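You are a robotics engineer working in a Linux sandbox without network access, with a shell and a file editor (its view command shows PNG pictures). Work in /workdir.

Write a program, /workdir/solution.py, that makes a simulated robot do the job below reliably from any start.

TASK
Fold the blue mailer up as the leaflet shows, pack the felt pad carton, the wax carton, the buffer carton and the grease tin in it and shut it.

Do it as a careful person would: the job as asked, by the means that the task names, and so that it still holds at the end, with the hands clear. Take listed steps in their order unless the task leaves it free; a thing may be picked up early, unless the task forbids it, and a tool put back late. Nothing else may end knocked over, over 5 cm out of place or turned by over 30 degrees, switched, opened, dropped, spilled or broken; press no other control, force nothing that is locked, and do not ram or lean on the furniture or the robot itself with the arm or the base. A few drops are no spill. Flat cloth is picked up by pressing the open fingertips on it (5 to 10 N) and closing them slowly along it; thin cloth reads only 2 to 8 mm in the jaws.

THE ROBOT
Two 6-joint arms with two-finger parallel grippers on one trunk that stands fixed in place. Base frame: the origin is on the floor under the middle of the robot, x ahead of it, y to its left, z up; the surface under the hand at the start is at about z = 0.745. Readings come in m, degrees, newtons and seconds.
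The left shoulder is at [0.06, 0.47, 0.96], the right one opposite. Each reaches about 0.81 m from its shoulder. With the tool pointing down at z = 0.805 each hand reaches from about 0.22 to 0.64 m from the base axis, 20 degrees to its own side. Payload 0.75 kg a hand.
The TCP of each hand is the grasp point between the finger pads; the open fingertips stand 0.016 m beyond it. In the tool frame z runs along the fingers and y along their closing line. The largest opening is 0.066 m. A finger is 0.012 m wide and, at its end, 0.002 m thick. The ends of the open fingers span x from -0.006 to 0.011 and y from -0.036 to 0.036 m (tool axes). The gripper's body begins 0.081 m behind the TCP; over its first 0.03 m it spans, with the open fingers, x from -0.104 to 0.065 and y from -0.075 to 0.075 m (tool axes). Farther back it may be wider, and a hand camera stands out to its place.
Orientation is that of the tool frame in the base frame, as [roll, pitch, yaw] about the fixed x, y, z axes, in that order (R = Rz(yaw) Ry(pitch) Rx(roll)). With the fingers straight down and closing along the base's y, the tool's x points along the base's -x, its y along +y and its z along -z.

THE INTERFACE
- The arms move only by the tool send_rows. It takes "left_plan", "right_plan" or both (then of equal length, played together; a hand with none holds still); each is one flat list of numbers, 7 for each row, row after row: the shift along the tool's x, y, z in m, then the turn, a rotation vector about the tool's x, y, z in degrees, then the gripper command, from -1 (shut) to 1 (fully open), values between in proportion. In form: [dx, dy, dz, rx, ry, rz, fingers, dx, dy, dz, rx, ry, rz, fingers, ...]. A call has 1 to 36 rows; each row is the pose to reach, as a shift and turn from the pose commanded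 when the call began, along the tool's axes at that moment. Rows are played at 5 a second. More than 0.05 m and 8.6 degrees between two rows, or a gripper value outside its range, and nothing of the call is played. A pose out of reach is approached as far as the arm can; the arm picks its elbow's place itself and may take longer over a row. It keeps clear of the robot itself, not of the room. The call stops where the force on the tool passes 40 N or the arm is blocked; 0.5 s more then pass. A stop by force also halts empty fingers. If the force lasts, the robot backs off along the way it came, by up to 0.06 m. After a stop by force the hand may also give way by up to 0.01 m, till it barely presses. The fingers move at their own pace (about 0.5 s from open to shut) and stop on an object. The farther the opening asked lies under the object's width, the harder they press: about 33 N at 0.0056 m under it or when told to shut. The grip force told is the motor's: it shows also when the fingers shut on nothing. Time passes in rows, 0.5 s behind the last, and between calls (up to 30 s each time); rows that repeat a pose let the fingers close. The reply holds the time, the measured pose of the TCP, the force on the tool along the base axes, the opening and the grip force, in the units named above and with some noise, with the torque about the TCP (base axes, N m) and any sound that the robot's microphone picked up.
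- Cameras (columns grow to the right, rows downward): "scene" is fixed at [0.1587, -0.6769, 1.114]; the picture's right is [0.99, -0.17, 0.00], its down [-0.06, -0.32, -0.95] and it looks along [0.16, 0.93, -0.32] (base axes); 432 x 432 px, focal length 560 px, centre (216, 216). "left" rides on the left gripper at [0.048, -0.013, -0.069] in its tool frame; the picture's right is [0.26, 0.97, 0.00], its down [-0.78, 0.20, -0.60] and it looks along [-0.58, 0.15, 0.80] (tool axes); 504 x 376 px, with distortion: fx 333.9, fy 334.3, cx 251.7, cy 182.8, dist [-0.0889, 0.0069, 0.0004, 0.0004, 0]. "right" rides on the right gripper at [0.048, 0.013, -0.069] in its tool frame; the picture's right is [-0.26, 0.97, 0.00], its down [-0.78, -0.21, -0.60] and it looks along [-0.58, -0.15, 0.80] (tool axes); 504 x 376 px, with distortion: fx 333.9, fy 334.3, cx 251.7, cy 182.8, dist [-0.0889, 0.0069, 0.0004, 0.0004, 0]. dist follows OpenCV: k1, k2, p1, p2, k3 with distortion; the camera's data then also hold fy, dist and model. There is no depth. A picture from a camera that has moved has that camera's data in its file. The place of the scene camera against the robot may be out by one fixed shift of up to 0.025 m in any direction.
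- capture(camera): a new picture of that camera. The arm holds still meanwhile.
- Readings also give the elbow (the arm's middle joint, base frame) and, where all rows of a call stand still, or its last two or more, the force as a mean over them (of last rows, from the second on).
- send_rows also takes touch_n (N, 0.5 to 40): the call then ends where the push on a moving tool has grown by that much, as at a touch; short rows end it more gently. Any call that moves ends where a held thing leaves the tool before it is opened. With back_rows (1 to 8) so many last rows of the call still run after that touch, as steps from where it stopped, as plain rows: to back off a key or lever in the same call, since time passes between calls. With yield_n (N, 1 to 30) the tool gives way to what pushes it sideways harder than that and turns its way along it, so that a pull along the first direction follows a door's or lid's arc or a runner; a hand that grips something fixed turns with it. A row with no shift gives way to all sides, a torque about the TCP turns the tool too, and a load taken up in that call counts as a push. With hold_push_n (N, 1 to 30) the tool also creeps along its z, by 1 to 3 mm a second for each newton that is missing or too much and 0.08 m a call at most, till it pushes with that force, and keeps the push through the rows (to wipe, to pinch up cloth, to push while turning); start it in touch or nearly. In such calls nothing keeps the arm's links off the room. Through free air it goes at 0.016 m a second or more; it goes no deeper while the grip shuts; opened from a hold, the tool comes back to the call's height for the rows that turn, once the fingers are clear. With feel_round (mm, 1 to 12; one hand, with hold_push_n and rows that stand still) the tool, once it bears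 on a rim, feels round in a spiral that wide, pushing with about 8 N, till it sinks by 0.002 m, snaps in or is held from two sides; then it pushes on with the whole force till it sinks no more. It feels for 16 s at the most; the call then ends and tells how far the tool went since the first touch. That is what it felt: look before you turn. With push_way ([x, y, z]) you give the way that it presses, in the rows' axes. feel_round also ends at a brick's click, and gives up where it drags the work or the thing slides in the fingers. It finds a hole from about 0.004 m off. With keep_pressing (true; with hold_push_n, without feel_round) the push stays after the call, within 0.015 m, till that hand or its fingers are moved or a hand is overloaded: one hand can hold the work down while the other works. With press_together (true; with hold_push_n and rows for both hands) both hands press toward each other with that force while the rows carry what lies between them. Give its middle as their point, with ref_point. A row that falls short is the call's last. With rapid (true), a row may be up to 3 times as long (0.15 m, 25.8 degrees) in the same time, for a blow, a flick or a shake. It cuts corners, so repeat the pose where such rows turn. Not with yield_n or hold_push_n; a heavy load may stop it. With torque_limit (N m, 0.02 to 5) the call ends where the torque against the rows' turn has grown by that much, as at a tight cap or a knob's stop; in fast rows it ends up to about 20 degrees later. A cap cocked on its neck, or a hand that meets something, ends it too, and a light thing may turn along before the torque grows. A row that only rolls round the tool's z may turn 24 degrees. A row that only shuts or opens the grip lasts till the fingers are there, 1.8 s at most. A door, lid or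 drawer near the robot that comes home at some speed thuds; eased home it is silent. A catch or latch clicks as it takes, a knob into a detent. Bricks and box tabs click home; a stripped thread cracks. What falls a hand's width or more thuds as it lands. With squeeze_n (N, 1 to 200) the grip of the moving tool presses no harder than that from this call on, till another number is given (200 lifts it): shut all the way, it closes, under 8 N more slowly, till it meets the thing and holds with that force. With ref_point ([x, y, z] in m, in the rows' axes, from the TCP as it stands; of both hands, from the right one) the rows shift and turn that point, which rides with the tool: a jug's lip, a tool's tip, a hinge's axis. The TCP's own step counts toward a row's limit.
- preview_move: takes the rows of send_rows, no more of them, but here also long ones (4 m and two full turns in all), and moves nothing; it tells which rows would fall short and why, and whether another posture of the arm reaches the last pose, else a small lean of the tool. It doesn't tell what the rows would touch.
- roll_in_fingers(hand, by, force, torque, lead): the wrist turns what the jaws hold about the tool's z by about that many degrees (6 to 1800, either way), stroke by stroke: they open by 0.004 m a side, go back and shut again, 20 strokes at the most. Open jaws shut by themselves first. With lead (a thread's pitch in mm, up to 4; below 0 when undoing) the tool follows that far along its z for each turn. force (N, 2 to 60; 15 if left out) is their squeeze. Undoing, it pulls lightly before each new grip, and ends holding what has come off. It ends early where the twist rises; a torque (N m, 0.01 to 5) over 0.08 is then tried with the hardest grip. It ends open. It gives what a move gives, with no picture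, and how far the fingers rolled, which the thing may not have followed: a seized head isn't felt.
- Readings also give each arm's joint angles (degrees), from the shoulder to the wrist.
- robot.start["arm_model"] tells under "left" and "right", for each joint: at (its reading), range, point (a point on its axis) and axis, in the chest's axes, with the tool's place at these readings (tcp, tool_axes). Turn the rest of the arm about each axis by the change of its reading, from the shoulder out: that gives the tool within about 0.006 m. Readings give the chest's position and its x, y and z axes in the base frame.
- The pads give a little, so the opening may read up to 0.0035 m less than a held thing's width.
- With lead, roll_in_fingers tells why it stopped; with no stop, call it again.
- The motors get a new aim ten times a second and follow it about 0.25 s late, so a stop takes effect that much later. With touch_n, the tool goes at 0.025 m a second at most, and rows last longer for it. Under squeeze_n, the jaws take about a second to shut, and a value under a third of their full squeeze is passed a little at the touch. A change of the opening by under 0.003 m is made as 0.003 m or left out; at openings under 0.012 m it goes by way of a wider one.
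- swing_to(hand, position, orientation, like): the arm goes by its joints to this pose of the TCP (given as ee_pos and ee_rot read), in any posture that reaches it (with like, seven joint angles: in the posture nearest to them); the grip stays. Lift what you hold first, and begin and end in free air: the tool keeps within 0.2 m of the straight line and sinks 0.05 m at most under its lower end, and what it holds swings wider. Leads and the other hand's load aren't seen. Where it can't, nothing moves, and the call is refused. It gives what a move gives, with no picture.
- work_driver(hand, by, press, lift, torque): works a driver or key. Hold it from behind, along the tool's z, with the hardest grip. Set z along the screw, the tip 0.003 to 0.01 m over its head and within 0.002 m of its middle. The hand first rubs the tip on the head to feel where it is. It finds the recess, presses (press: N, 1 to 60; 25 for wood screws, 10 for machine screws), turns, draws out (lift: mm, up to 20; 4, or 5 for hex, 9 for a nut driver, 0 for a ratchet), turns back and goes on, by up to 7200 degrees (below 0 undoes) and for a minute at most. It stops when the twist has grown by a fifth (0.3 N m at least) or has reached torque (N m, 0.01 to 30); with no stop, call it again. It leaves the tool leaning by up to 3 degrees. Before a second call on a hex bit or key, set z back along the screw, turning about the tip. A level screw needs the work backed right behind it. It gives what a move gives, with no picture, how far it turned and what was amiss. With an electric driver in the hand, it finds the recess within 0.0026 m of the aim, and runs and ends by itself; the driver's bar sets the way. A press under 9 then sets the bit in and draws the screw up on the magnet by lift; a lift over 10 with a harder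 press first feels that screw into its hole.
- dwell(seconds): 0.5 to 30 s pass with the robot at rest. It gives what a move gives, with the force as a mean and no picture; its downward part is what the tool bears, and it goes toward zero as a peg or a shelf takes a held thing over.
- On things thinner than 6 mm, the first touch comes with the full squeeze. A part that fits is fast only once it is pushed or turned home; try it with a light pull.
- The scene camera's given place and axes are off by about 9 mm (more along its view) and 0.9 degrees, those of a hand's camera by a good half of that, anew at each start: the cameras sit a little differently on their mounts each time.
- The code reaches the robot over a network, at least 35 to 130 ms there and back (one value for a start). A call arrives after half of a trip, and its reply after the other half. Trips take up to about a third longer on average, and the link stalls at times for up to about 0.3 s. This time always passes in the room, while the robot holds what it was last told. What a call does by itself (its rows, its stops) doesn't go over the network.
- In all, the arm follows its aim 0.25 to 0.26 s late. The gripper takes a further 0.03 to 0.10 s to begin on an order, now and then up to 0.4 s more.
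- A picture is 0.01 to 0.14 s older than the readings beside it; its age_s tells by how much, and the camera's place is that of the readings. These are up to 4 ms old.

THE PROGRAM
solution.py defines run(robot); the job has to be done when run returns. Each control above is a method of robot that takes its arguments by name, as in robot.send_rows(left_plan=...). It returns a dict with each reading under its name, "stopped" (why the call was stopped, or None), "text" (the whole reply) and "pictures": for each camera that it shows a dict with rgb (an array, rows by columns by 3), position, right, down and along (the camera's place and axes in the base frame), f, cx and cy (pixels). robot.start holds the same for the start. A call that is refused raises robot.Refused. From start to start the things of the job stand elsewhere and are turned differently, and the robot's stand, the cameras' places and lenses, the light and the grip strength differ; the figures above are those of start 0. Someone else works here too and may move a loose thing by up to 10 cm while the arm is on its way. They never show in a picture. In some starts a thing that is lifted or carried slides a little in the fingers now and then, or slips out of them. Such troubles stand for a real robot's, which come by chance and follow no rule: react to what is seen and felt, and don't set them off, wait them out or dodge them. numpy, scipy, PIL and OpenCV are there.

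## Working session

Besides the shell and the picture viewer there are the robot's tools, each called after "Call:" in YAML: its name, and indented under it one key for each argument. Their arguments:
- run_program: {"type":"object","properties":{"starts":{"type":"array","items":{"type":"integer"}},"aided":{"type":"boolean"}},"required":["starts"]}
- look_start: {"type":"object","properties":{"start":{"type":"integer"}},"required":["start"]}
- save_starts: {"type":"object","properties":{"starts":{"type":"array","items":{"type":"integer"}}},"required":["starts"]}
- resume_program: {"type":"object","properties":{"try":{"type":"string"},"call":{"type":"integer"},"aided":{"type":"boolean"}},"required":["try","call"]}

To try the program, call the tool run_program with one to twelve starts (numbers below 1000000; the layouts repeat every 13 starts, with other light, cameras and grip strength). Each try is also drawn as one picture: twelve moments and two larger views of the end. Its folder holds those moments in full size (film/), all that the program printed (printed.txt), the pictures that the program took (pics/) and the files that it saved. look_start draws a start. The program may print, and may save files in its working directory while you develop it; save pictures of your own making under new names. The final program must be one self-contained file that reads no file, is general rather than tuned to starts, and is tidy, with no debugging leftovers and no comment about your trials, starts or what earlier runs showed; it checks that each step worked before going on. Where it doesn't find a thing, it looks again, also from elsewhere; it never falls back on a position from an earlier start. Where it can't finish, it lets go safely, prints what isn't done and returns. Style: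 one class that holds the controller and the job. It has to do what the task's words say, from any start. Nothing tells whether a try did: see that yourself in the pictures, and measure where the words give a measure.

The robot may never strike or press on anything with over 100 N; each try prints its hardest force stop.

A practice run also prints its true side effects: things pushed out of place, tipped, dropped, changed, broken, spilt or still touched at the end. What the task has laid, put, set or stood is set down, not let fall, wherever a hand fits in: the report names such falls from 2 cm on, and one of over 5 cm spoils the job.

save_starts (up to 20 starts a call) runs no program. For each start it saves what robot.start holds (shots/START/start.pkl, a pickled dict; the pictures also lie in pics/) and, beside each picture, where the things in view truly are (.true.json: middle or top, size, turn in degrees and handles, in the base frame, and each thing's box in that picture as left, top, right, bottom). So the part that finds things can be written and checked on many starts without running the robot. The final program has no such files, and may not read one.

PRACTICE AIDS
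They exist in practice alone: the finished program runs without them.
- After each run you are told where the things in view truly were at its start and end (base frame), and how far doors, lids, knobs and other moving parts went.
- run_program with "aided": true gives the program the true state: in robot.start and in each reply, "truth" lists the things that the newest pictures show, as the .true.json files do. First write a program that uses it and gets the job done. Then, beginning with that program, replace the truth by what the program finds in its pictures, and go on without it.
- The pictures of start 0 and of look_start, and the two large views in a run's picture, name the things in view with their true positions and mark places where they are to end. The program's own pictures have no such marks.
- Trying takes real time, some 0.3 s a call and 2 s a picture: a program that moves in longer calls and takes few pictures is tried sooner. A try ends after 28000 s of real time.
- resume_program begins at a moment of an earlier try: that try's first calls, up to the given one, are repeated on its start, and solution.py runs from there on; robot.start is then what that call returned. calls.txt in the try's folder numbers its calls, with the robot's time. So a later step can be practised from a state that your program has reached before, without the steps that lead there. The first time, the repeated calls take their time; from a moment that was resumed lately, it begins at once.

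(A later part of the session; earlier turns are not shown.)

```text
truly, at the end (base frame, m): blue mailer left wall top middle [0.457, 0.244, 0.812], turned to 81.6 degrees (shut 90.0, open 0.0); blue mailer left lid wing middle [0.454, 0.235, 0.785], turned to 92.7 degrees (shut 90.0, open 0.0); blue mailer left outer wall middle [0.458, 0.247, 0.779], turned to 89.6 degrees (shut 90.0, open 0.0); blue mailer left inner wall middle [0.455, 0.241, 0.78], turned to 97.7 degrees (shut 90.0, open 0.0); blue mailer right wall top middle [0.387, 0.056, 0.812], turned to 82.5 degrees (shut 90.0, open 0.0); blue mailer lid middle [0.422, 0.15, 0.809], turned to 91.1 degrees (shut 90.0, open 0.0); blue mailer front wall middle [0.364, 0.172, 0.779], turned to 89.3 degrees (shut 90.0, open 0.0); blue mailer tuck flap middle [0.367, 0.171, 0.778], turned to 88.5 degrees (shut 90.0, open 0.0); blue mailer right lid wing middle [0.391, 0.065, 0.785], turned to 92.9 degrees (shut 90.0, open 0.0); blue mailer right outer wall middle [0.386, 0.053, 0.779], turned to 89.7 degrees (shut 90.0, open 0.0); blue mailer right inner wall middle [0.388, 0.059, 0.78], turned to 97.7 degrees (shut 90.0, open 0.0); blue mailer back wall middle [0.479, 0.129, 0.779], turned to 91.1 degrees (shut 90.0, open 0.0); spares board middle [0.525, -0.135, 0.749], turned -71.0 degrees; mailer leaflet middle [0.806, 0.259, 0.878], turned -89.0 degrees
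truly, parts that move: blue mailer right back ear turns from 90 (shut) to 0 (open) degrees: 0 at the start, -9.4 to 143.3 on the way, 89.6 at the end; blue mailer right outer wall turns from 90 (shut) to 0 (open) degrees: 0 at the start, 0 to 90.4 on the way, 89.7 at the end; blue mailer back wall turns from 90 (shut) to 0 (open) degrees: -0 at the start, -0 to 147.5 on the way, 91.1 at the end; blue mailer right wall top turns from 90 (shut) to 0 (open) degrees: 0 at the start, 0 to 115 on the way, 82.5 at the end; blue mailer right inner wall turns from 90 (shut) to 0 (open) degrees: 0 at the start, -1 to 121.2 on the way, 97.7 at the end; blue mailer right lid wing turns from 90 (shut) to 0 (open) degrees: 0 at the start, 0 to 172 on the way, 92.9 at the end; blue mailer right front ear turns from 90 (shut) to 0 (open) degrees: -0 at the start, -9.2 to 168.1 on the way, 89.6 at the end; blue mailer lid turns from 90 (shut) to 0 (open) degrees: -0 at the start, -4.8 to 91.4 on the way, 91.1 at the end
The mailer is folded, packed and shut.

start 123: the program ran to its end; ended at 1572 s after 921 calls; force stops 0; side effects: none; picture: runs/137_start123/film.png
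truly, at the start (base frame, m): blue mailer middle [0.36, 0.341, 0.746], turned -64.0 degrees; felt pad carton middle [0.549, -0.035, 0.763], turned -101.0 degrees; blue mailer inside top [0.364, 0.343, 0.748], turned -64.0 degrees; wax carton middle [0.483, -0.021, 0.763], turned -101.0 degrees; buffer carton middle [0.418, -0.008, 0.763], turned -101.0 degrees; grease tin middle [0.341, -0.036, 0.763], turned -101.0 degrees; blue mailer front wall middle [0.276, 0.3, 0.746], turned to 0.0 degrees (shut 90.0, open 0.0); blue mailer right front ear middle [0.334, 0.186, 0.746], turned to -0.0 degrees (shut 90.0, open 0.0); blue mailer right outer wall middle [0.421, 0.22, 0.746], turned to 0.0 degrees (shut 90.0, open 0.0); blue mailer right wall top middle [0.437, 0.188, 0.746], turned to 0.0 degrees (shut 90.0, open 0.0); blue mailer back wall middle [0.444, 0.383, 0.746], turned to -0.0 degrees (shut 90.0, open 0.0); blue mailer right back ear middle [0.5, 0.269, 0.746], turned to 0.0 degrees (shut 90.0, open 0.0); blue mailer right inner wall middle [0.453, 0.156, 0.746], turned to 0.0 degrees (shut 90.0, open 0.0); blue mailer left front ear middle [0.22, 0.414, 0.746], turned to -0.0 degrees (shut 90.0, open 0.0); blue mailer left outer wall middle [0.299, 0.463, 0.746], turned to 0.0 degrees (shut 90.0, open 0.0); spares board middle [0.453, -0.015, 0.749], turned -101.0 degrees
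truly, at the end (base frame, m): blue mailer left wall top middle [0.452, 0.359, 0.812], turned to 80.9 degrees (shut 90.0, open 0.0); blue mailer left lid wing middle [0.449, 0.35, 0.785], turned to 94.3 degrees (shut 90.0, open 0.0); blue mailer left outer wall middle [0.453, 0.362, 0.779], turned to 89.6 degrees (shut 90.0, open 0.0); blue mailer left inner wall middle [0.451, 0.356, 0.781], turned to 98.4 degrees (shut 90.0, open 0.0); blue mailer right wall top middle [0.385, 0.17, 0.812], turned to 81.1 degrees (shut 90.0, open 0.0); blue mailer lid middle [0.419, 0.265, 0.809], turned to 91.1 degrees (shut 90.0, open 0.0); blue mailer right lid wing middle [0.389, 0.179, 0.785], turned to 92.8 degrees (shut 90.0, open 0.0); blue mailer right outer wall middle [0.384, 0.167, 0.779], turned to 89.6 degrees (shut 90.0, open 0.0); blue mailer front wall middle [0.36, 0.286, 0.779], turned to 89.3 degrees (shut 90.0, open 0.0); blue mailer right inner wall middle [0.386, 0.174, 0.781], turned to 98.2 degrees (shut 90.0, open 0.0); blue mailer tuck flap middle [0.363, 0.285, 0.778], turned to 88.5 degrees (shut 90.0, open 0.0); blue mailer back wall middle [0.476, 0.244, 0.779], turned to 91.1 degrees (shut 90.0, open 0.0); spares board middle [0.449, -0.004, 0.749], turned -99.0 degrees; mailer leaflet middle [0.807, 0.334, 0.878], turned -90.0 degrees
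truly, parts that move: blue mailer front wall turns from 90 (shut) to 0 (open) degrees: 0 at the start, 0 to 148.2 on the way, 89.3 at the end; blue mailer right front ear turns from 90 (shut) to 0 (open) degrees: -0 at the start, -9.4 to 171.8 on the way, 89.6 at the end; blue mailer right outer wall turns from 90 (shut) to 0 (open) degrees: 0 at the start, 0 to 91.2 on the way, 89.6 at the end; blue mailer right wall top turns from 90 (shut) to 0 (open) degrees: 0 at the start, 0 to 100 on the way, 81.1 at the end; blue mailer back wall turns from 90 (shut) to 0 (open) degrees: -0 at the start, -0 to 147.7 on the way, 91.1 at the end; blue mailer right back ear turns from 90 (shut) to 0 (open) degrees: 0 at the start, -9.7 to 147.7 on the way, 89.6 at the end; blue mailer right inner wall turns from 90 (shut) to 0 (open) degrees: 0 at the start, -0.1 to 121.7 on the way, 98.2 at the end; blue mailer left front ear turns from 90 (shut) to 0 (open) degrees: -0 at the start, -34.4 to 161 on the way, 89.6 at the end
The mailer is folded, packed and shut.

start 124: the program ran to its end; ended at 1553 s after 903 calls; force stops 1, the hardest at 40 N; side effects: none; picture: runs/137_start124/film.png
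truly, at the start (base frame, m): blue mailer middle [0.34, 0.239, 0.746], turned -85.0 degrees; felt pad carton middle [0.499, -0.268, 0.763], turned -147.0 degrees; blue mailer inside top [0.344, 0.24, 0.748], turned -85.0 degrees; wax carton middle [0.462, -0.211, 0.763], turned -147.0 degrees; buffer carton middle [0.426, -0.156, 0.763], turned -147.0 degrees; grease tin middle [0.352, -0.12, 0.763], turned -147.0 degrees; spares board middle [0.445, -0.186, 0.749], turned -147.0 degrees; blue mailer right outer wall middle [0.352, 0.104, 0.746], turned to 0.0 degrees (shut 90.0, open 0.0); blue mailer right front ear middle [0.259, 0.104, 0.746], turned to -0.0 degrees (shut 90.0, open 0.0); blue mailer right wall top middle [0.355, 0.068, 0.746], turned to 0.0 degrees (shut 90.0, open 0.0); blue mailer front wall middle [0.247, 0.231, 0.746], turned to 0.0 degrees (shut 90.0, open 0.0); blue mailer right inner wall middle [0.358, 0.033, 0.746], turned to 0.0 degrees (shut 90.0, open 0.0); blue mailer right back ear middle [0.444, 0.12, 0.746], turned to 0.0 degrees (shut 90.0, open 0.0); blue mailer back wall middle [0.434, 0.247, 0.746], turned to -0.0 degrees (shut 90.0, open 0.0); blue mailer right lid wing middle [0.537, 0.14, 0.746], turned to 0.0 degrees (shut 90.0, open 0.0); blue mailer lid middle [0.526, 0.255, 0.746], turned to -0.0 degrees (shut 90.0, open 0.0)
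truly, at the end (base frame, m): blue mailer left wall top middle [0.452, 0.23, 0.812], turned to 81.3 degrees (shut 90.0, open 0.0); blue mailer left lid wing middle [0.449, 0.221, 0.785], turned to 92.8 degrees (shut 90.0, open 0.0); blue mailer left outer wall middle [0.453, 0.233, 0.779], turned to 89.6 degrees (shut 90.0, open 0.0); blue mailer left inner wall middle [0.45, 0.227, 0.781], turned to 98.0 degrees (shut 90.0, open 0.0); blue mailer right wall top middle [0.381, 0.043, 0.812], turned to 80.2 degrees (shut 90.0, open 0.0); blue mailer lid middle [0.417, 0.136, 0.809], turned to 91.1 degrees (shut 90.0, open 0.0); blue mailer right lid wing middle [0.385, 0.051, 0.785], turned to 93.4 degrees (shut 90.0, open 0.0); blue mailer right outer wall middle [0.38, 0.039, 0.779], turned to 89.7 degrees (shut 90.0, open 0.0); blue mailer right inner wall middle [0.382, 0.046, 0.781], turned to 100.0 degrees (shut 90.0, open 0.0); blue mailer back wall middle [0.473, 0.115, 0.779], turned to 91.1 degrees (shut 90.0, open 0.0); blue mailer front wall middle [0.358, 0.158, 0.779], turned to 89.3 degrees (shut 90.0, open 0.0); blue mailer tuck flap middle [0.361, 0.157, 0.778], turned to 88.5 degrees (shut 90.0, open 0.0); mailer leaflet middle [0.757, 0.308, 0.878], turned -82.0 degrees; spares board middle [0.452, -0.178, 0.749], turned -146.0 degrees
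truly, parts that move: blue mailer right outer wall turns from 90 (shut) to 0 (open) degrees: 0 at the start, 0 to 90.5 on the way, 89.7 at the end; blue mailer right front ear turns from 90 (shut) to 0 (open) degrees: -0 at the start, -9.7 to 170.4 on the way, 89.6 at the end; blue mailer right wall top turns from 90 (shut) to 0 (open) degrees: 0 at the start, 0 to 108.9 on the way, 80.2 at the end; blue mailer front wall turns from 90 (shut) to 0 (open) degrees: 0 at the start, 0 to 148.4 on the way, 89.3 at the end; blue mailer right inner wall turns from 90 (shut) to 0 (open) degrees: 0 at the start, -0.1 to 119.8 on the way, 100 at the end; blue mailer right back ear turns from 90 (shut) to 0 (open) degrees: 0 at the start, -9.2 to 146.7 on the way, 89.6 at the end; blue mailer back wall turns from 90 (shut) to 0 (open) degrees: -0 at the start, -0 to 147.2 on the way, 91.1 at the end; blue mailer right lid wing turns from 90 (shut) to 0 (open) degrees: 0 at the start, 0 to 172 on the way, 93.4 at the end
sliding: the left arm was stopped: stopped in row 4 (left hand): the force on the tool passed its limit at 40 N (the readings are from after the stop); the commanded pose is now the measured one
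The mailer is folded, packed and shut.

start 125: the program ran to its end; ended at 1507 s after 845 calls; force stops 0; side effects: none; picture: runs/137_start125/film.png
truly, at the start (base frame, m): blue mailer middle [0.322, 0.092, 0.746], turned -75.0 degrees; felt pad carton middle [0.477, -0.218, 0.763], turned -23.0 degrees; blue mailer inside top [0.326, 0.093, 0.748], turned -75.0 degrees; wax carton middle [0.45, -0.281, 0.763], turned -23.0 degrees; buffer carton middle [0.425, -0.341, 0.763], turned -23.0 degrees; grease tin middle [0.436, -0.422, 0.763], turned -23.0 degrees; spares board middle [0.439, -0.308, 0.749], turned -23.0 degrees; blue mailer right front ear middle [0.265, -0.055, 0.746], turned to -0.0 degrees (shut 90.0, open 0.0); blue mailer right outer wall middle [0.357, -0.04, 0.746], turned to 0.0 degrees (shut 90.0, open 0.0); blue mailer front wall middle [0.231, 0.068, 0.746], turned to 0.0 degrees (shut 90.0, open 0.0); blue mailer right wall top middle [0.366, -0.074, 0.746], turned to 0.0 degrees (shut 90.0, open 0.0); blue mailer right inner wall middle [0.375, -0.108, 0.746], turned to 0.0 degrees (shut 90.0, open 0.0); blue mailer right back ear middle [0.444, -0.008, 0.746], turned to 0.0 degrees (shut 90.0, open 0.0); blue mailer back wall middle [0.413, 0.116, 0.746], turned to -0.0 degrees (shut 90.0, open 0.0); blue mailer left front ear middle [0.2, 0.191, 0.746], turned to -0.0 degrees (shut 90.0, open 0.0); blue mailer left outer wall middle [0.287, 0.223, 0.746], turned to 0.0 degrees (shut 90.0, open 0.0)
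truly, at the end (base frame, m): blue mailer left wall top middle [0.449, 0.161, 0.812], turned to 82.0 degrees (shut 90.0, open 0.0); blue mailer right wall top middle [0.374, -0.025, 0.812], turned to 81.3 degrees (shut 90.0, open 0.0); blue mailer left lid wing middle [0.446, 0.152, 0.785], turned to 92.8 degrees (shut 90.0, open 0.0); blue mailer left outer wall middle [0.45, 0.164, 0.779], turned to 89.6 degrees (shut 90.0, open 0.0); blue mailer left inner wall middle [0.448, 0.157, 0.78], turned to 97.3 degrees (shut 90.0, open 0.0); blue mailer right lid wing middle [0.378, -0.016, 0.785], turned to 92.9 degrees (shut 90.0, open 0.0); blue mailer right inner wall middle [0.375, -0.022, 0.781], turned to 99.0 degrees (shut 90.0, open 0.0); blue mailer right outer wall middle [0.373, -0.028, 0.779], turned to 89.7 degrees (shut 90.0, open 0.0); blue mailer lid middle [0.412, 0.068, 0.809], turned to 91.0 degrees (shut 90.0, open 0.0); blue mailer front wall middle [0.354, 0.091, 0.779], turned to 89.2 degrees (shut 90.0, open 0.0); blue mailer tuck flap middle [0.357, 0.09, 0.778], turned to 88.6 degrees (shut 90.0, open 0.0); blue mailer back wall middle [0.468, 0.045, 0.779], turned to 91.2 degrees (shut 90.0, open 0.0); spares board middle [0.439, -0.308, 0.749], turned -23.0 degrees; mailer leaflet middle [0.807, 0.089, 0.878], turned -90.0 degrees
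truly, parts that move: blue mailer right front ear turns from 90 (shut) to 0 (open) degrees: -0 at the start, -9.5 to 170.7 on the way, 89.6 at the end; blue mailer right outer wall turns from 90 (shut) to 0 (open) degrees: 0 at the start, 0 to 90.4 on the way, 89.7 at the end; blue mailer front wall turns from 90 (shut) to 0 (open) degrees: 0 at the start, 0 to 148.1 on the way, 89.2 at the end; blue mailer right wall top turns from 90 (shut) to 0 (open) degrees: 0 at the start, -0.4 to 111.9 on the way, 81.3 at the end; blue mailer right inner wall turns from 90 (shut) to 0 (open) degrees: 0 at the start, -0.1 to 121.2 on the way, 99 at the end; blue mailer right back ear turns from 90 (shut) to 0 (open) degrees: 0 at the start, -22.4 to 148.1 on the way, 89.6 at the end; blue mailer back wall turns from 90 (shut) to 0 (open) degrees: -0 at the start, -0 to 148 on the way, 91.2 at the end; blue mailer left front ear turns from 90 (shut) to 0 (open) degrees: -0 at the start, -34.1 to 163.7 on the way, 89.5 at the end
The mailer is folded, packed and shut.

start 126: the program ran to its end; ended at 1659 s after 952 calls; force stops 0; side effects: none; picture: runs/137_start126/film.png
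truly, at the start (base frame, m): blue mailer middle [0.261, 0.257, 0.746], turned -102.0 degrees; felt pad carton middle [0.467, -0.118, 0.763], turned -102.0 degrees; blue mailer inside top [0.265, 0.256, 0.748], turned -102.0 degrees; wax carton middle [0.401, -0.104, 0.763], turned -102.0 degrees; buffer carton middle [0.336, -0.09, 0.763], turned -102.0 degrees; grease tin middle [0.259, -0.117, 0.763], turned -102.0 degrees; spares board middle [0.371, -0.098, 0.749], turned -102.0 degrees; blue mailer back wall middle [0.353, 0.238, 0.746], turned to -0.0 degrees (shut 90.0, open 0.0); blue mailer left back ear middle [0.378, 0.363, 0.746], turned to 0.0 degrees (shut 90.0, open 0.0); blue mailer lid middle [0.444, 0.219, 0.746], turned to -0.0 degrees (shut 90.0, open 0.0); blue mailer left lid wing middle [0.468, 0.332, 0.746], turned to 0.0 degrees (shut 90.0, open 0.0); blue mailer left outer wall middle [0.289, 0.39, 0.746], turned to 0.0 degrees (shut 90.0, open 0.0); blue mailer left wall top middle [0.297, 0.425, 0.746], turned to 0.0 degrees (shut 90.0, open 0.0); blue mailer right back ear middle [0.326, 0.113, 0.746], turned to 0.0 degrees (shut 90.0, open 0.0); blue mailer right lid wing middle [0.421, 0.105, 0.746], turned to 0.0 degrees (shut 90.0, open 0.0); blue mailer tuck flap middle [0.531, 0.2, 0.746], turned to -0.0 degrees (shut 90.0, open 0.0)
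truly, at the end (base frame, m): blue mailer left wall top middle [0.45, 0.268, 0.812], turned to 81.5 degrees (shut 90.0, open 0.0); blue mailer left lid wing middle [0.447, 0.258, 0.785], turned to 95.3 degrees (shut 90.0, open 0.0); blue mailer left outer wall middle [0.451, 0.271, 0.779], turned to 89.6 degrees (shut 90.0, open 0.0); blue mailer left inner wall middle [0.449, 0.265, 0.781], turned to 97.8 degrees (shut 90.0, open 0.0); blue mailer right wall top middle [0.387, 0.078, 0.812], turned to 79.8 degrees (shut 90.0, open 0.0); blue mailer lid middle [0.419, 0.173, 0.809], turned to 91.1 degrees (shut 90.0, open 0.0); blue mailer right lid wing middle [0.39, 0.087, 0.785], turned to 92.4 degrees (shut 90.0, open 0.0); blue mailer right outer wall middle [0.386, 0.075, 0.779], turned to 89.7 degrees (shut 90.0, open 0.0); blue mailer right inner wall middle [0.388, 0.081, 0.781], turned to 100.3 degrees (shut 90.0, open 0.0); blue mailer front wall middle [0.36, 0.193, 0.779], turned to 89.3 degrees (shut 90.0, open 0.0); blue mailer tuck flap middle [0.362, 0.192, 0.778], turned to 88.5 degrees (shut 90.0, open 0.0); blue mailer back wall middle [0.476, 0.154, 0.779], turned to 91.1 degrees (shut 90.0, open 0.0); spares board middle [0.367, -0.107, 0.749], turned -90.0 degrees; mailer leaflet middle [0.757, 0.338, 0.878], turned -88.0 degrees
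truly, parts that move: blue mailer back wall turns from 90 (shut) to 0 (open) degrees: -0 at the start, -0 to 147.6 on the way, 91.1 at the end; blue mailer left back ear turns from 90 (shut) to 0 (open) degrees: 0 at the start, -31.8 to 157.5 on the way, 89.6 at the end; blue mailer lid turns from 90 (shut) to 0 (open) degrees: -0 at the start, -4 to 91.5 on the way, 91.1 at the end; blue mailer left lid wing turns from 90 (shut) to 0 (open) degrees: 0 at the start, 0 to 172 on the way, 95.3 at the end; blue mailer left outer wall turns from 90 (shut) to 0 (open) degrees: 0 at the start, 0 to 90.4 on the way, 89.6 at the end; blue mailer left wall top turns from 90 (shut) to 0 (open) degrees: 0 at the start, -3.3 to 114.6 on the way, 81.5 at the end; blue mailer right back ear turns from 90 (shut) to 0 (open) degrees: 0 at the start, -9.5 to 147.5 on the way, 89.6 at the end; blue mailer right lid wing turns from 90 (shut) to 0 (open) degrees: 0 at the start, 0 to 172 on the way, 92.4 at the end
The mailer is folded, packed and shut.

start 127: the program ran to its end; ended at 1489 s after 840 calls; force stops 0; side effects: none; picture: runs/137_start127/film.png
truly, at the start (base frame, m): blue mailer middle [0.286, 0.108, 0.746], turned -69.0 degrees; felt pad carton middle [0.571, -0.287, 0.763], turned -109.0 degrees; blue mailer inside top [0.29, 0.109, 0.748], turned -69.0 degrees; wax carton middle [0.507, -0.266, 0.763], turned -109.0 degrees; buffer carton middle [0.444, -0.245, 0.763], turned -109.0 degrees; grease tin middle [0.365, -0.262, 0.763], turned -109.0 degrees; blue mailer right outer wall middle [0.335, -0.019, 0.746], turned to 0.0 degrees (shut 90.0, open 0.0); blue mailer right back ear middle [0.418, 0.022, 0.746], turned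 to 0.0 degrees (shut 90.0, open 0.0); blue mailer back wall middle [0.374, 0.142, 0.746], turned to -0.0 degrees (shut 90.0, open 0.0); blue mailer right wall top middle [0.348, -0.053, 0.746], turned to 0.0 degrees (shut 90.0, open 0.0); blue mailer right front ear middle [0.245, -0.044, 0.746], turned to -0.0 degrees (shut 90.0, open 0.0); blue mailer right inner wall middle [0.36, -0.085, 0.746], turned to 0.0 degrees (shut 90.0, open 0.0); blue mailer front wall middle [0.199, 0.074, 0.746], turned to 0.0 degrees (shut 90.0, open 0.0); blue mailer right lid wing middle [0.503, 0.067, 0.746], turned to 0.0 degrees (shut 90.0, open 0.0); spares board middle [0.479, -0.256, 0.749], turned -109.0 degrees; blue mailer lid middle [0.46, 0.175, 0.746], turned to -0.0 degrees (shut 90.0, open 0.0)
truly, at the end (base frame, m): blue mailer left wall top middle [0.434, 0.162, 0.812], turned to 81.5 degrees (shut 90.0, open 0.0); blue mailer right wall top middle [0.362, -0.025, 0.812], turned to 80.6 degrees (shut 90.0, open 0.0); blue mailer left lid wing middle [0.431, 0.153, 0.785], turned to 92.8 degrees (shut 90.0, open 0.0); blue mailer left outer wall middle [0.435, 0.165, 0.779], turned to 89.6 degrees (shut 90.0, open 0.0); blue mailer left inner wall middle [0.433, 0.158, 0.781], turned to 97.8 degrees (shut 90.0, open 0.0); blue mailer right lid wing middle [0.366, -0.017, 0.785], turned to 93.0 degrees (shut 90.0, open 0.0); blue mailer right inner wall middle [0.363, -0.022, 0.781], turned to 98.7 degrees (shut 90.0, open 0.0); blue mailer right outer wall middle [0.361, -0.028, 0.779], turned to 89.6 degrees (shut 90.0, open 0.0); blue mailer lid middle [0.398, 0.068, 0.809], turned to 91.0 degrees (shut 90.0, open 0.0); blue mailer front wall middle [0.34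, 0.091, 0.779], turned to 89.2 degrees (shut 90.0, open 0.0); blue mailer tuck flap middle [0.343, 0.089, 0.778], turned to 88.6 degrees (shut 90.0, open 0.0); blue mailer back wall middle [0.455, 0.046, 0.779], turned to 91.2 degrees (shut 90.0, open 0.0); mailer leaflet middle [0.755, 0.147, 0.878], turned -85.0 degrees; spares board middle [0.479, -0.256, 0.749], turned -109.0 degrees
truly, parts that move: blue mailer right outer wall turns from 90 (shut) to 0 (open) degrees: 0 at the start, 0 to 90.4 on the way, 89.6 at the end; blue mailer right back ear turns from 90 (shut) to 0 (open) degrees: 0 at the start, -8.8 to 146.1 on the way, 89.6 at the end; blue mailer back wall turns from 90 (shut) to 0 (open) degrees: -0 at the start, -0 to 147 on the way, 91.2 at the end; blue mailer right wall top turns from 90 (shut) to 0 (open) degrees: 0 at the start, -0.2 to 111.1 on the way, 80.6 at the end; blue mailer right front ear turns from 90 (shut) to 0 (open) degrees: -0 at the start, -9.8 to 171.6 on the way, 89.6 at the end; blue mailer right inner wall turns from 90 (shut) to 0 (open) degrees: 0 at the start, -0.7 to 117 on the way, 98.7 at the end; blue mailer front wall turns from 90 (shut) to 0 (open) degrees: 0 at the start, 0 to 148.6 on the way, 89.2 at the end; blue mailer right lid wing turns from 90 (shut) to 0 (open) degrees: 0 at the start, -1.5 to 172 on the way, 93 at the end
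The mailer is folded, packed and shut.

start 128: the program ran to its end; ended at 1649 s after 956 calls; force stops 0; side effects: none; picture: runs/137_start128/film.png
truly, at the start (base frame, m): blue mailer middle [0.374, 0.177, 0.746], turned -72.0 degrees; felt pad carton middle [0.335, -0.14, 0.763], turned 88.0 degrees; blue mailer inside top [0.378, 0.178, 0.748], turned -72.0 degrees; wax carton middle [0.403, -0.142, 0.763], turned 88.0 degrees; buffer carton middle [0.469, -0.145, 0.763], turned 88.0 degrees; grease tin middle [0.54, -0.105, 0.763], turned 88.0 degrees; blue mailer front wall middle [0.285, 0.148, 0.746], turned to 0.0 degrees (shut 90.0, open 0.0); blue mailer right front ear middle [0.326, 0.027, 0.746], turned to -0.0 degrees (shut 90.0, open 0.0); blue mailer right outer wall middle [0.417, 0.048, 0.746], turned to 0.0 degrees (shut 90.0, open 0.0); blue mailer right wall top middle [0.428, 0.014, 0.746], turned to 0.0 degrees (shut 90.0, open 0.0); blue mailer back wall middle [0.464, 0.206, 0.746], turned to -0.0 degrees (shut 90.0, open 0.0); blue mailer right back ear middle [0.502, 0.085, 0.746], turned to 0.0 degrees (shut 90.0, open 0.0); blue mailer right inner wall middle [0.439, -0.02, 0.746], turned to 0.0 degrees (shut 90.0, open 0.0); blue mailer left front ear middle [0.246, 0.269, 0.746], turned to -0.0 degrees (shut 90.0, open 0.0); blue mailer left outer wall middle [0.332, 0.306, 0.746], turned to 0.0 degrees (shut 90.0, open 0.0); blue mailer left wall top middle [0.321, 0.34, 0.746], turned to 0.0 degrees (shut 90.0, open 0.0)
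truly, at the end (base frame, m): blue mailer left wall top middle [0.435, 0.188, 0.812], turned to 80.5 degrees (shut 90.0, open 0.0); blue mailer left lid wing middle [0.433, 0.179, 0.785], turned to 92.7 degrees (shut 90.0, open 0.0); blue mailer left outer wall middle [0.437, 0.191, 0.779], turned to 89.7 degrees (shut 90.0, open 0.0); blue mailer left inner wall middle [0.434, 0.184, 0.781], turned to 98.8 degrees (shut 90.0, open 0.0); blue mailer right wall top middle [0.365, 0.0, 0.812], turned to 80.3 degrees (shut 90.0, open 0.0); blue mailer lid middle [0.401, 0.094, 0.809], turned to 91.2 degrees (shut 90.0, open 0.0); blue mailer right lid wing middle [0.369, 0.009, 0.785], turned to 92.7 degrees (shut 90.0, open 0.0); blue mailer right outer wall middle [0.364, -0.003, 0.779], turned to 89.7 degrees (shut 90.0, open 0.0); blue mailer right inner wall middle [0.366, 0.003, 0.781], turned to 99.9 degrees (shut 90.0, open 0.0); blue mailer front wall middle [0.342, 0.116, 0.779], turned to 89.3 degrees (shut 90.0, open 0.0); blue mailer tuck flap middle [0.345, 0.115, 0.778], turned to 88.4 degrees (shut 90.0, open 0.0); blue mailer back wall middle [0.457, 0.072, 0.779], turned to 91.0 degrees (shut 90.0, open 0.0); spares board middle [0.43, -0.144, 0.749], turned 80.0 degrees; mailer leaflet middle [0.854, 0.205, 0.878], turned -94.0 degrees
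truly, parts that move: blue mailer front wall turns from 90 (shut) to 0 (open) degrees: 0 at the start, 0 to 148.5 on the way, 89.3 at the end; blue mailer right front ear turns from 90 (shut) to 0 (open) degrees: -0 at the start, -9.8 to 168.4 on the way, 89.6 at the end; blue mailer right outer wall turns from 90 (shut) to 0 (open) degrees: 0 at the start, 0 to 90.4 on the way, 89.7 at the end; blue mailer right wall top turns from 90 (shut) to 0 (open) degrees: 0 at the start, 0 to 117.1 on the way, 80.3 at the end; blue mailer back wall turns from 90 (shut) to 0 (open) degrees: -0 at the start, -0 to 147.4 on the way, 91 at the end; blue mailer right back ear turns from 90 (shut) to 0 (open) degrees: 0 at the start, -9.4 to 144.2 on the way, 89.6 at the end; blue mailer right inner wall turns from 90 (shut) to 0 (open) degrees: 0 at the start, -1.3 to 121.3 on the way, 99.9 at the end; blue mailer left front ear turns from 90 (shut) to 0 (open) degrees: -0 at the start, -34.2 to 164 on the way, 89.6 at the end
The mailer is folded, packed and shut.
```

```bash
cd /workdir && cmp solution.py dev/clean_137.py && echo "solution = run 137" && python3 dev/chk.py 137_start117 137_start118 137_start119 137_start120 137_start121 137_start122 && cp /tmp/chk.png /tmp/chk1.png && python3 dev/chk.py 137_start123 137_start124 137_start125 137_start126 137_start127 137_start128 && cp /tmp/chk.png /tmp/chk2.png; awk '$2>1270 && $2<1420 && $4=="swing_to"' runs/137_start120/calls.txt | tr '\n' ';'
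```

```text
solution = run 137
```

View /tmp/chk1.png

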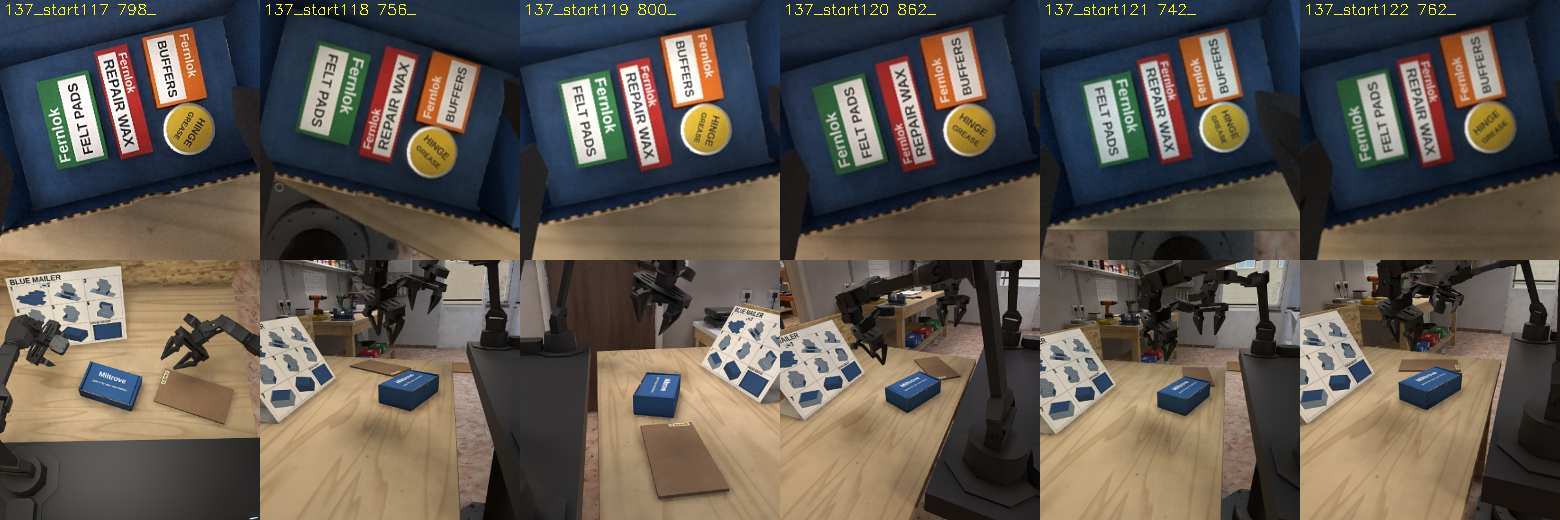

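View /tmp/chk2.png

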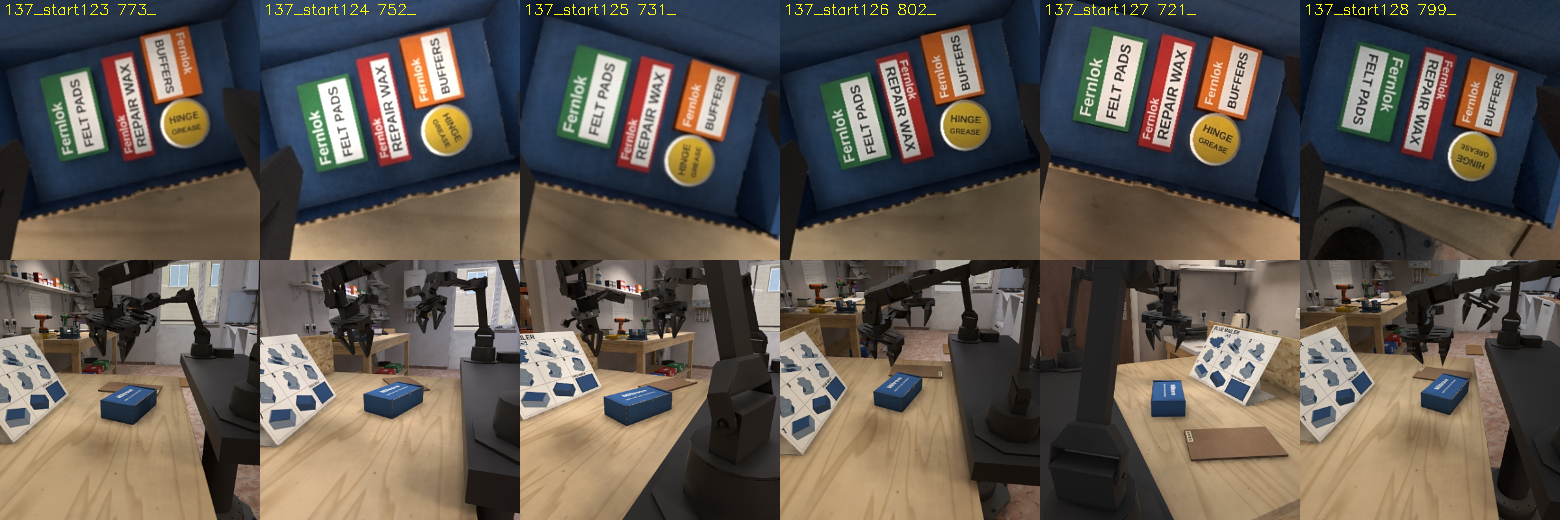

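```bash
cd /workdir && grep swing_to runs/137_start120/calls.txt | tail -22 | tr '\n' ';'; python3 dev/tp.py 137_start120 1225 1335 r 5 .6
```

```text
240 462.9 s swing_to;277 521.6 s swing_to;510 924.9 s swing_to;519 956.5 s swing_to;549 1009.8 s swing_to;584 1078.9 s swing_to;654 1173.1 s swing_to;655 1173.9 s swing_to;656 1174.7 s swing_to;659 1178.1 s swing_to;660 1178.9 s swing_to;663 1182.5 s swing_to;695 1221.3 s swing_to;698 1224.8 s swing_to;699 1225.5 s swing_to;702 1229.2 s swing_to;888 1496.0 s swing_to;913 1546.1 s swing_to;924 1560.1 s swing_to;950 1611.4 s swing_to;966 1637.9 s swing_to;967 1639.2 s swing_to;13
```

View /tmp/a.png

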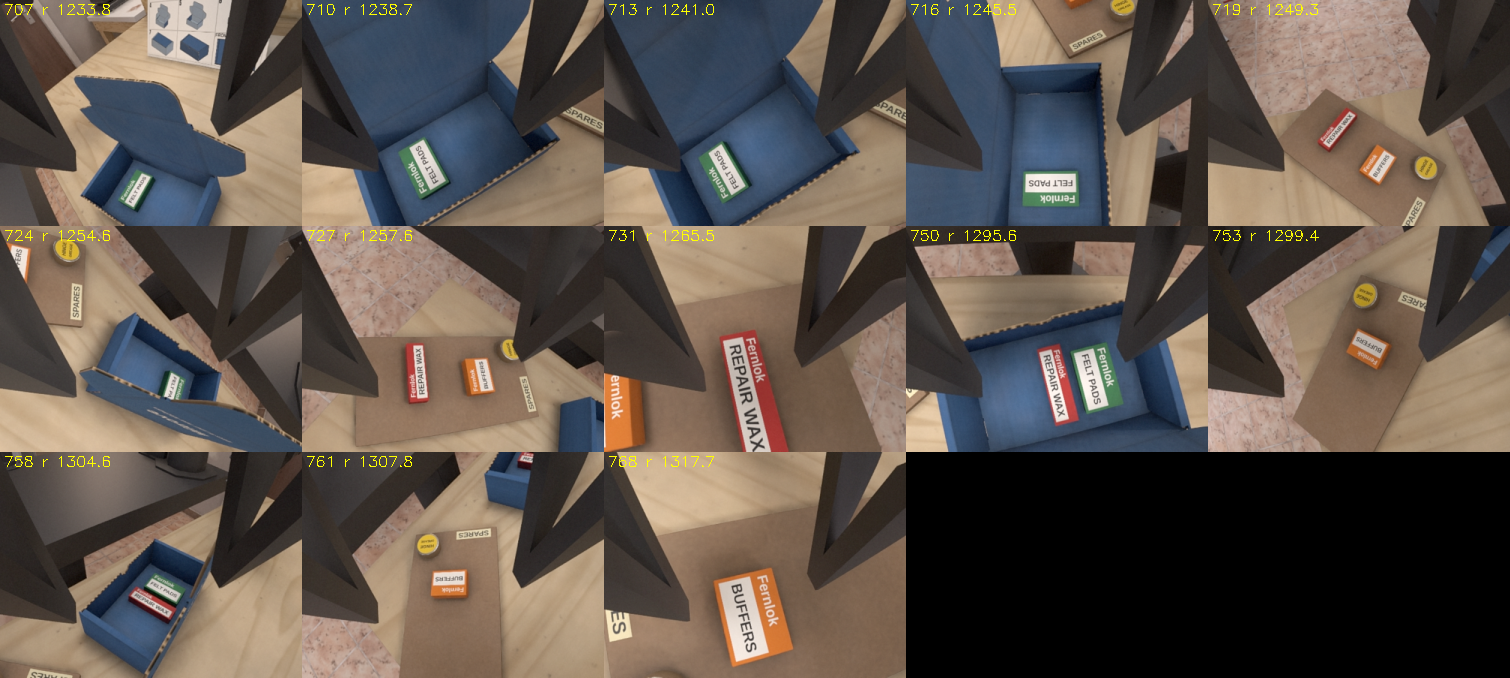

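Call:
run_program:
  starts: [129,130,131,132,133,134,135,136,137,138,140,142]

```text
start 129: the program ran to its end; ended at 1727 s after 980 calls; force stops 0; side effects: none; picture: runs/138_start129/film.png
truly, at the start (base frame, m): blue mailer middle [0.431, 0.313, 0.746], turned -71.0 degrees; felt pad carton middle [0.464, -0.048, 0.763], turned 46.0 degrees; blue mailer inside top [0.435, 0.315, 0.748], turned -71.0 degrees; wax carton middle [0.513, -0.095, 0.763], turned 46.0 degrees; buffer carton middle [0.56, -0.141, 0.763], turned 46.0 degrees; grease tin middle [0.64, -0.159, 0.763], turned 46.0 degrees; blue mailer right front ear middle [0.385, 0.163, 0.746], turned to -0.0 degrees (shut 90.0, open 0.0); blue mailer front wall middle [0.342, 0.283, 0.746], turned to 0.0 degrees (shut 90.0, open 0.0); blue mailer right outer wall middle [0.475, 0.185, 0.746], turned to 0.0 degrees (shut 90.0, open 0.0); blue mailer right wall top middle [0.487, 0.151, 0.746], turned to 0.0 degrees (shut 90.0, open 0.0); blue mailer right inner wall middle [0.499, 0.117, 0.746], turned to 0.0 degrees (shut 90.0, open 0.0); blue mailer right back ear middle [0.56, 0.223, 0.746], turned to 0.0 degrees (shut 90.0, open 0.0); blue mailer back wall middle [0.52, 0.344, 0.746], turned to -0.0 degrees (shut 90.0, open 0.0); blue mailer left front ear middle [0.302, 0.404, 0.746], turned to -0.0 degrees (shut 90.0, open 0.0); blue mailer left outer wall middle [0.387, 0.442, 0.746], turned to 0.0 degrees (shut 90.0, open 0.0); blue mailer left wall top middle [0.375, 0.476, 0.746], turned to 0.0 degrees (shut 90.0, open 0.0)
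truly, at the end (base frame, m): blue mailer left wall top middle [0.45, 0.299, 0.812], turned to 81.5 degrees (shut 90.0, open 0.0); blue mailer left lid wing middle [0.447, 0.29, 0.785], turned to 93.0 degrees (shut 90.0, open 0.0); blue mailer right wall top middle [0.383, 0.11, 0.812], turned to 81.2 degrees (shut 90.0, open 0.0); blue mailer left outer wall middle [0.451, 0.302, 0.779], turned to 89.6 degrees (shut 90.0, open 0.0); blue mailer left inner wall middle [0.448, 0.295, 0.781], turned to 97.8 degrees (shut 90.0, open 0.0); blue mailer lid middle [0.417, 0.204, 0.809], turned to 91.1 degrees (shut 90.0, open 0.0); blue mailer right lid wing middle [0.387, 0.119, 0.785], turned to 94.3 degrees (shut 90.0, open 0.0); blue mailer right outer wall middle [0.382, 0.107, 0.779], turned to 89.7 degrees (shut 90.0, open 0.0); blue mailer right inner wall middle [0.384, 0.113, 0.781], turned to 99.0 degrees (shut 90.0, open 0.0); blue mailer front wall middle [0.358, 0.225, 0.779], turned to 89.3 degrees (shut 90.0, open 0.0); blue mailer tuck flap middle [0.361, 0.224, 0.778], turned to 88.5 degrees (shut 90.0, open 0.0); blue mailer back wall middle [0.474, 0.184, 0.779], turned to 91.1 degrees (shut 90.0, open 0.0); spares board middle [0.54, -0.114, 0.749], turned 52.0 degrees
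truly, parts that move: blue mailer right front ear turns from 90 (shut) to 0 (open) degrees: -0 at the start, -9.8 to 172 on the way, 89.6 at the end; blue mailer front wall turns from 90 (shut) to 0 (open) degrees: 0 at the start, 0 to 148.5 on the way, 89.3 at the end; blue mailer right outer wall turns from 90 (shut) to 0 (open) degrees: 0 at the start, 0 to 90.4 on the way, 89.7 at the end; blue mailer right wall top turns from 90 (shut) to 0 (open) degrees: 0 at the start, -0.7 to 113.6 on the way, 81.2 at the end; blue mailer right inner wall turns from 90 (shut) to 0 (open) degrees: 0 at the start, -0.9 to 120.3 on the way, 99 at the end; blue mailer right back ear turns from 90 (shut) to 0 (open) degrees: 0 at the start, -9.7 to 147.9 on the way, 89.6 at the end; blue mailer back wall turns from 90 (shut) to 0 (open) degrees: -0 at the start, -0 to 147.6 on the way, 91.1 at the end; blue mailer left front ear turns from 90 (shut) to 0 (open) degrees: -0 at the start, -32.9 to 163 on the way, 89.6 at the end
The mailer is folded, packed and shut.

start 130: the program ran to its end; ended at 1594 s after 943 calls; force stops 1, the hardest at 40 N; side effects: none; picture: runs/138_start130/film.png
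truly, at the start (base frame, m): blue mailer middle [0.284, 0.305, 0.746], turned -96.0 degrees; felt pad carton middle [0.331, -0.221, 0.763], turned 160.0 degrees; blue mailer inside top [0.288, 0.305, 0.748], turned -96.0 degrees; wax carton middle [0.354, -0.157, 0.763], turned 160.0 degrees; buffer carton middle [0.376, -0.095, 0.763], turned 160.0 degrees; grease tin middle [0.361, -0.015, 0.763], turned 160.0 degrees; spares board middle [0.364, -0.129, 0.749], turned 160.0 degrees; blue mailer right inner wall middle [0.261, 0.099, 0.746], turned to 0.0 degrees (shut 90.0, open 0.0); blue mailer back wall middle [0.377, 0.295, 0.746], turned to -0.0 degrees (shut 90.0, open 0.0); blue mailer lid middle [0.469, 0.284, 0.746], turned to -0.0 degrees (shut 90.0, open 0.0); blue mailer right back ear middle [0.362, 0.168, 0.746], turned to 0.0 degrees (shut 90.0, open 0.0); blue mailer right wall top middle [0.265, 0.134, 0.746], turned to 0.0 degrees (shut 90.0, open 0.0); blue mailer right lid wing middle [0.457, 0.169, 0.746], turned to 0.0 degrees (shut 90.0, open 0.0); blue mailer right outer wall middle [0.269, 0.17, 0.746], turned to 0.0 degrees (shut 90.0, open 0.0); blue mailer left back ear middle [0.39, 0.421, 0.746], turned to 0.0 degrees (shut 90.0, open 0.0); blue mailer left lid wing middle [0.483, 0.4, 0.746], turned to 0.0 degrees (shut 90.0, open 0.0)
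truly, at the end (base frame, m): blue mailer left wall top middle [0.438, 0.297, 0.812], turned to 81.1 degrees (shut 90.0, open 0.0); blue mailer left lid wing middle [0.436, 0.288, 0.785], turned to 93.0 degrees (shut 90.0, open 0.0); blue mailer left outer wall middle [0.439, 0.3, 0.779], turned to 89.6 degrees (shut 90.0, open 0.0); blue mailer left inner wall middle [0.437, 0.293, 0.781], turned to 98.2 degrees (shut 90.0, open 0.0); blue mailer right wall top middle [0.376, 0.106, 0.812], turned to 80.6 degrees (shut 90.0, open 0.0); blue mailer lid middle [0.407, 0.202, 0.809], turned to 91.1 degrees (shut 90.0, open 0.0); blue mailer right lid wing middle [0.379, 0.115, 0.785], turned to 93.0 degrees (shut 90.0, open 0.0); blue mailer right outer wall middle [0.375, 0.103, 0.779], turned to 89.7 degrees (shut 90.0, open 0.0); blue mailer right inner wall middle [0.377, 0.11, 0.781], turned to 98.8 degrees (shut 90.0, open 0.0); blue mailer front wall middle [0.348, 0.221, 0.779], turned to 89.3 degrees (shut 90.0, open 0.0); blue mailer tuck flap middle [0.351, 0.22, 0.778], turned to 88.5 degrees (shut 90.0, open 0.0); blue mailer back wall middle [0.465, 0.183, 0.779], turned to 91.1 degrees (shut 90.0, open 0.0); spares board middle [0.366, -0.12, 0.749], turned 157.0 degrees; mailer leaflet middle [0.704, 0.356, 0.878], turned -84.0 degrees
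truly, parts that move: blue mailer right inner wall turns from 90 (shut) to 0 (open) degrees: 0 at the start, -0.1 to 119.1 on the way, 98.8 at the end; blue mailer back wall turns from 90 (shut) to 0 (open) degrees: -0 at the start, -0 to 146.9 on the way, 91.1 at the end; blue mailer lid turns from 90 (shut) to 0 (open) degrees: -0 at the start, -4 to 91.1 on the way, 91.1 at the end; blue mailer right back ear turns from 90 (shut) to 0 (open) degrees: 0 at the start, -8.8 to 144.4 on the way, 89.6 at the end; blue mailer right wall top turns from 90 (shut) to 0 (open) degrees: 0 at the start, 0 to 110.5 on the way, 80.6 at the end; blue mailer right lid wing turns from 90 (shut) to 0 (open) degrees: 0 at the start, -1.5 to 172 on the way, 93 at the end; blue mailer right outer wall turns from 90 (shut) to 0 (open) degrees: 0 at the start, 0 to 90.4 on the way, 89.7 at the end; blue mailer left back ear turns from 90 (shut) to 0 (open) degrees: 0 at the start, -29.8 to 162.2 on the way, 89.6 at the end
sliding: the left arm was stopped: stopped in row 4 (left hand): the force on the tool passed its limit at 40 N (the readings are from after the stop); the commanded pose is now the measured one
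The mailer is folded, packed and shut.

start 131: the program ran to its end; ended at 1644 s after 908 calls; force stops 0; side effects: none; picture: runs/138_start131/film.png
truly, at the start (base frame, m): blue mailer middle [0.404, 0.181, 0.746], turned -75.0 degrees; felt pad carton middle [0.688, -0.327, 0.763], turned -116.0 degrees; blue mailer inside top [0.408, 0.182, 0.748], turned -75.0 degrees; wax carton middle [0.627, -0.297, 0.763], turned -116.0 degrees; buffer carton middle [0.568, -0.268, 0.763], turned -116.0 degrees; grease tin middle [0.487, -0.275, 0.763], turned -116.0 degrees; blue mailer front wall middle [0.314, 0.156, 0.746], turned to 0.0 degrees (shut 90.0, open 0.0); blue mailer right front ear middle [0.348, 0.034, 0.746], turned to -0.0 degrees (shut 90.0, open 0.0); blue mailer right outer wall middle [0.44, 0.05, 0.746], turned to 0.0 degrees (shut 90.0, open 0.0); blue mailer left front ear middle [0.281, 0.28, 0.746], turned to -0.0 degrees (shut 90.0, open 0.0); blue mailer right wall top middle [0.449, 0.015, 0.746], turned to 0.0 degrees (shut 90.0, open 0.0); blue mailer right inner wall middle [0.459, -0.019, 0.746], turned to 0.0 degrees (shut 90.0, open 0.0); blue mailer left outer wall middle [0.368, 0.312, 0.746], turned to 0.0 degrees (shut 90.0, open 0.0); blue mailer back wall middle [0.495, 0.206, 0.746], turned to -0.0 degrees (shut 90.0, open 0.0); blue mailer right back ear middle [0.527, 0.083, 0.746], turned to 0.0 degrees (shut 90.0, open 0.0); blue mailer left wall top middle [0.359, 0.347, 0.746], turned to 0.0 degrees (shut 90.0, open 0.0)
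truly, at the end (base frame, m): blue mailer left wall top middle [0.439, 0.16, 0.812], turned to 82.0 degrees (shut 90.0, open 0.0); blue mailer left lid wing middle [0.436, 0.15, 0.785], turned to 93.8 degrees (shut 90.0, open 0.0); blue mailer left outer wall middle [0.44, 0.163, 0.779], turned to 89.6 degrees (shut 90.0, open 0.0); blue mailer left inner wall middle [0.437, 0.156, 0.78], turned to 97.3 degrees (shut 90.0, open 0.0); blue mailer right wall top middle [0.372, -0.029, 0.812], turned to 80.8 degrees (shut 90.0, open 0.0); blue mailer lid middle [0.406, 0.065, 0.809], turned to 91.0 degrees (shut 90.0, open 0.0); blue mailer right lid wing middle [0.376, -0.021, 0.785], turned to 93.1 degrees (shut 90.0, open 0.0); blue mailer right outer wall middle [0.371, -0.032, 0.779], turned to 89.6 degrees (shut 90.0, open 0.0); blue mailer right inner wall middle [0.374, -0.026, 0.781], turned to 98.5 degrees (shut 90.0, open 0.0); blue mailer front wall middle [0.347, 0.086, 0.779], turned to 89.2 degrees (shut 90.0, open 0.0); blue mailer tuck flap middle [0.35, 0.085, 0.778], turned to 88.6 degrees (shut 90.0, open 0.0); blue mailer back wall middle [0.463, 0.045, 0.779], turned to 91.2 degrees (shut 90.0, open 0.0); spares board middle [0.607, -0.283, 0.749], turned -116.0 degrees; mailer leaflet middle [0.853, 0.128, 0.878], turned -89.0 degrees
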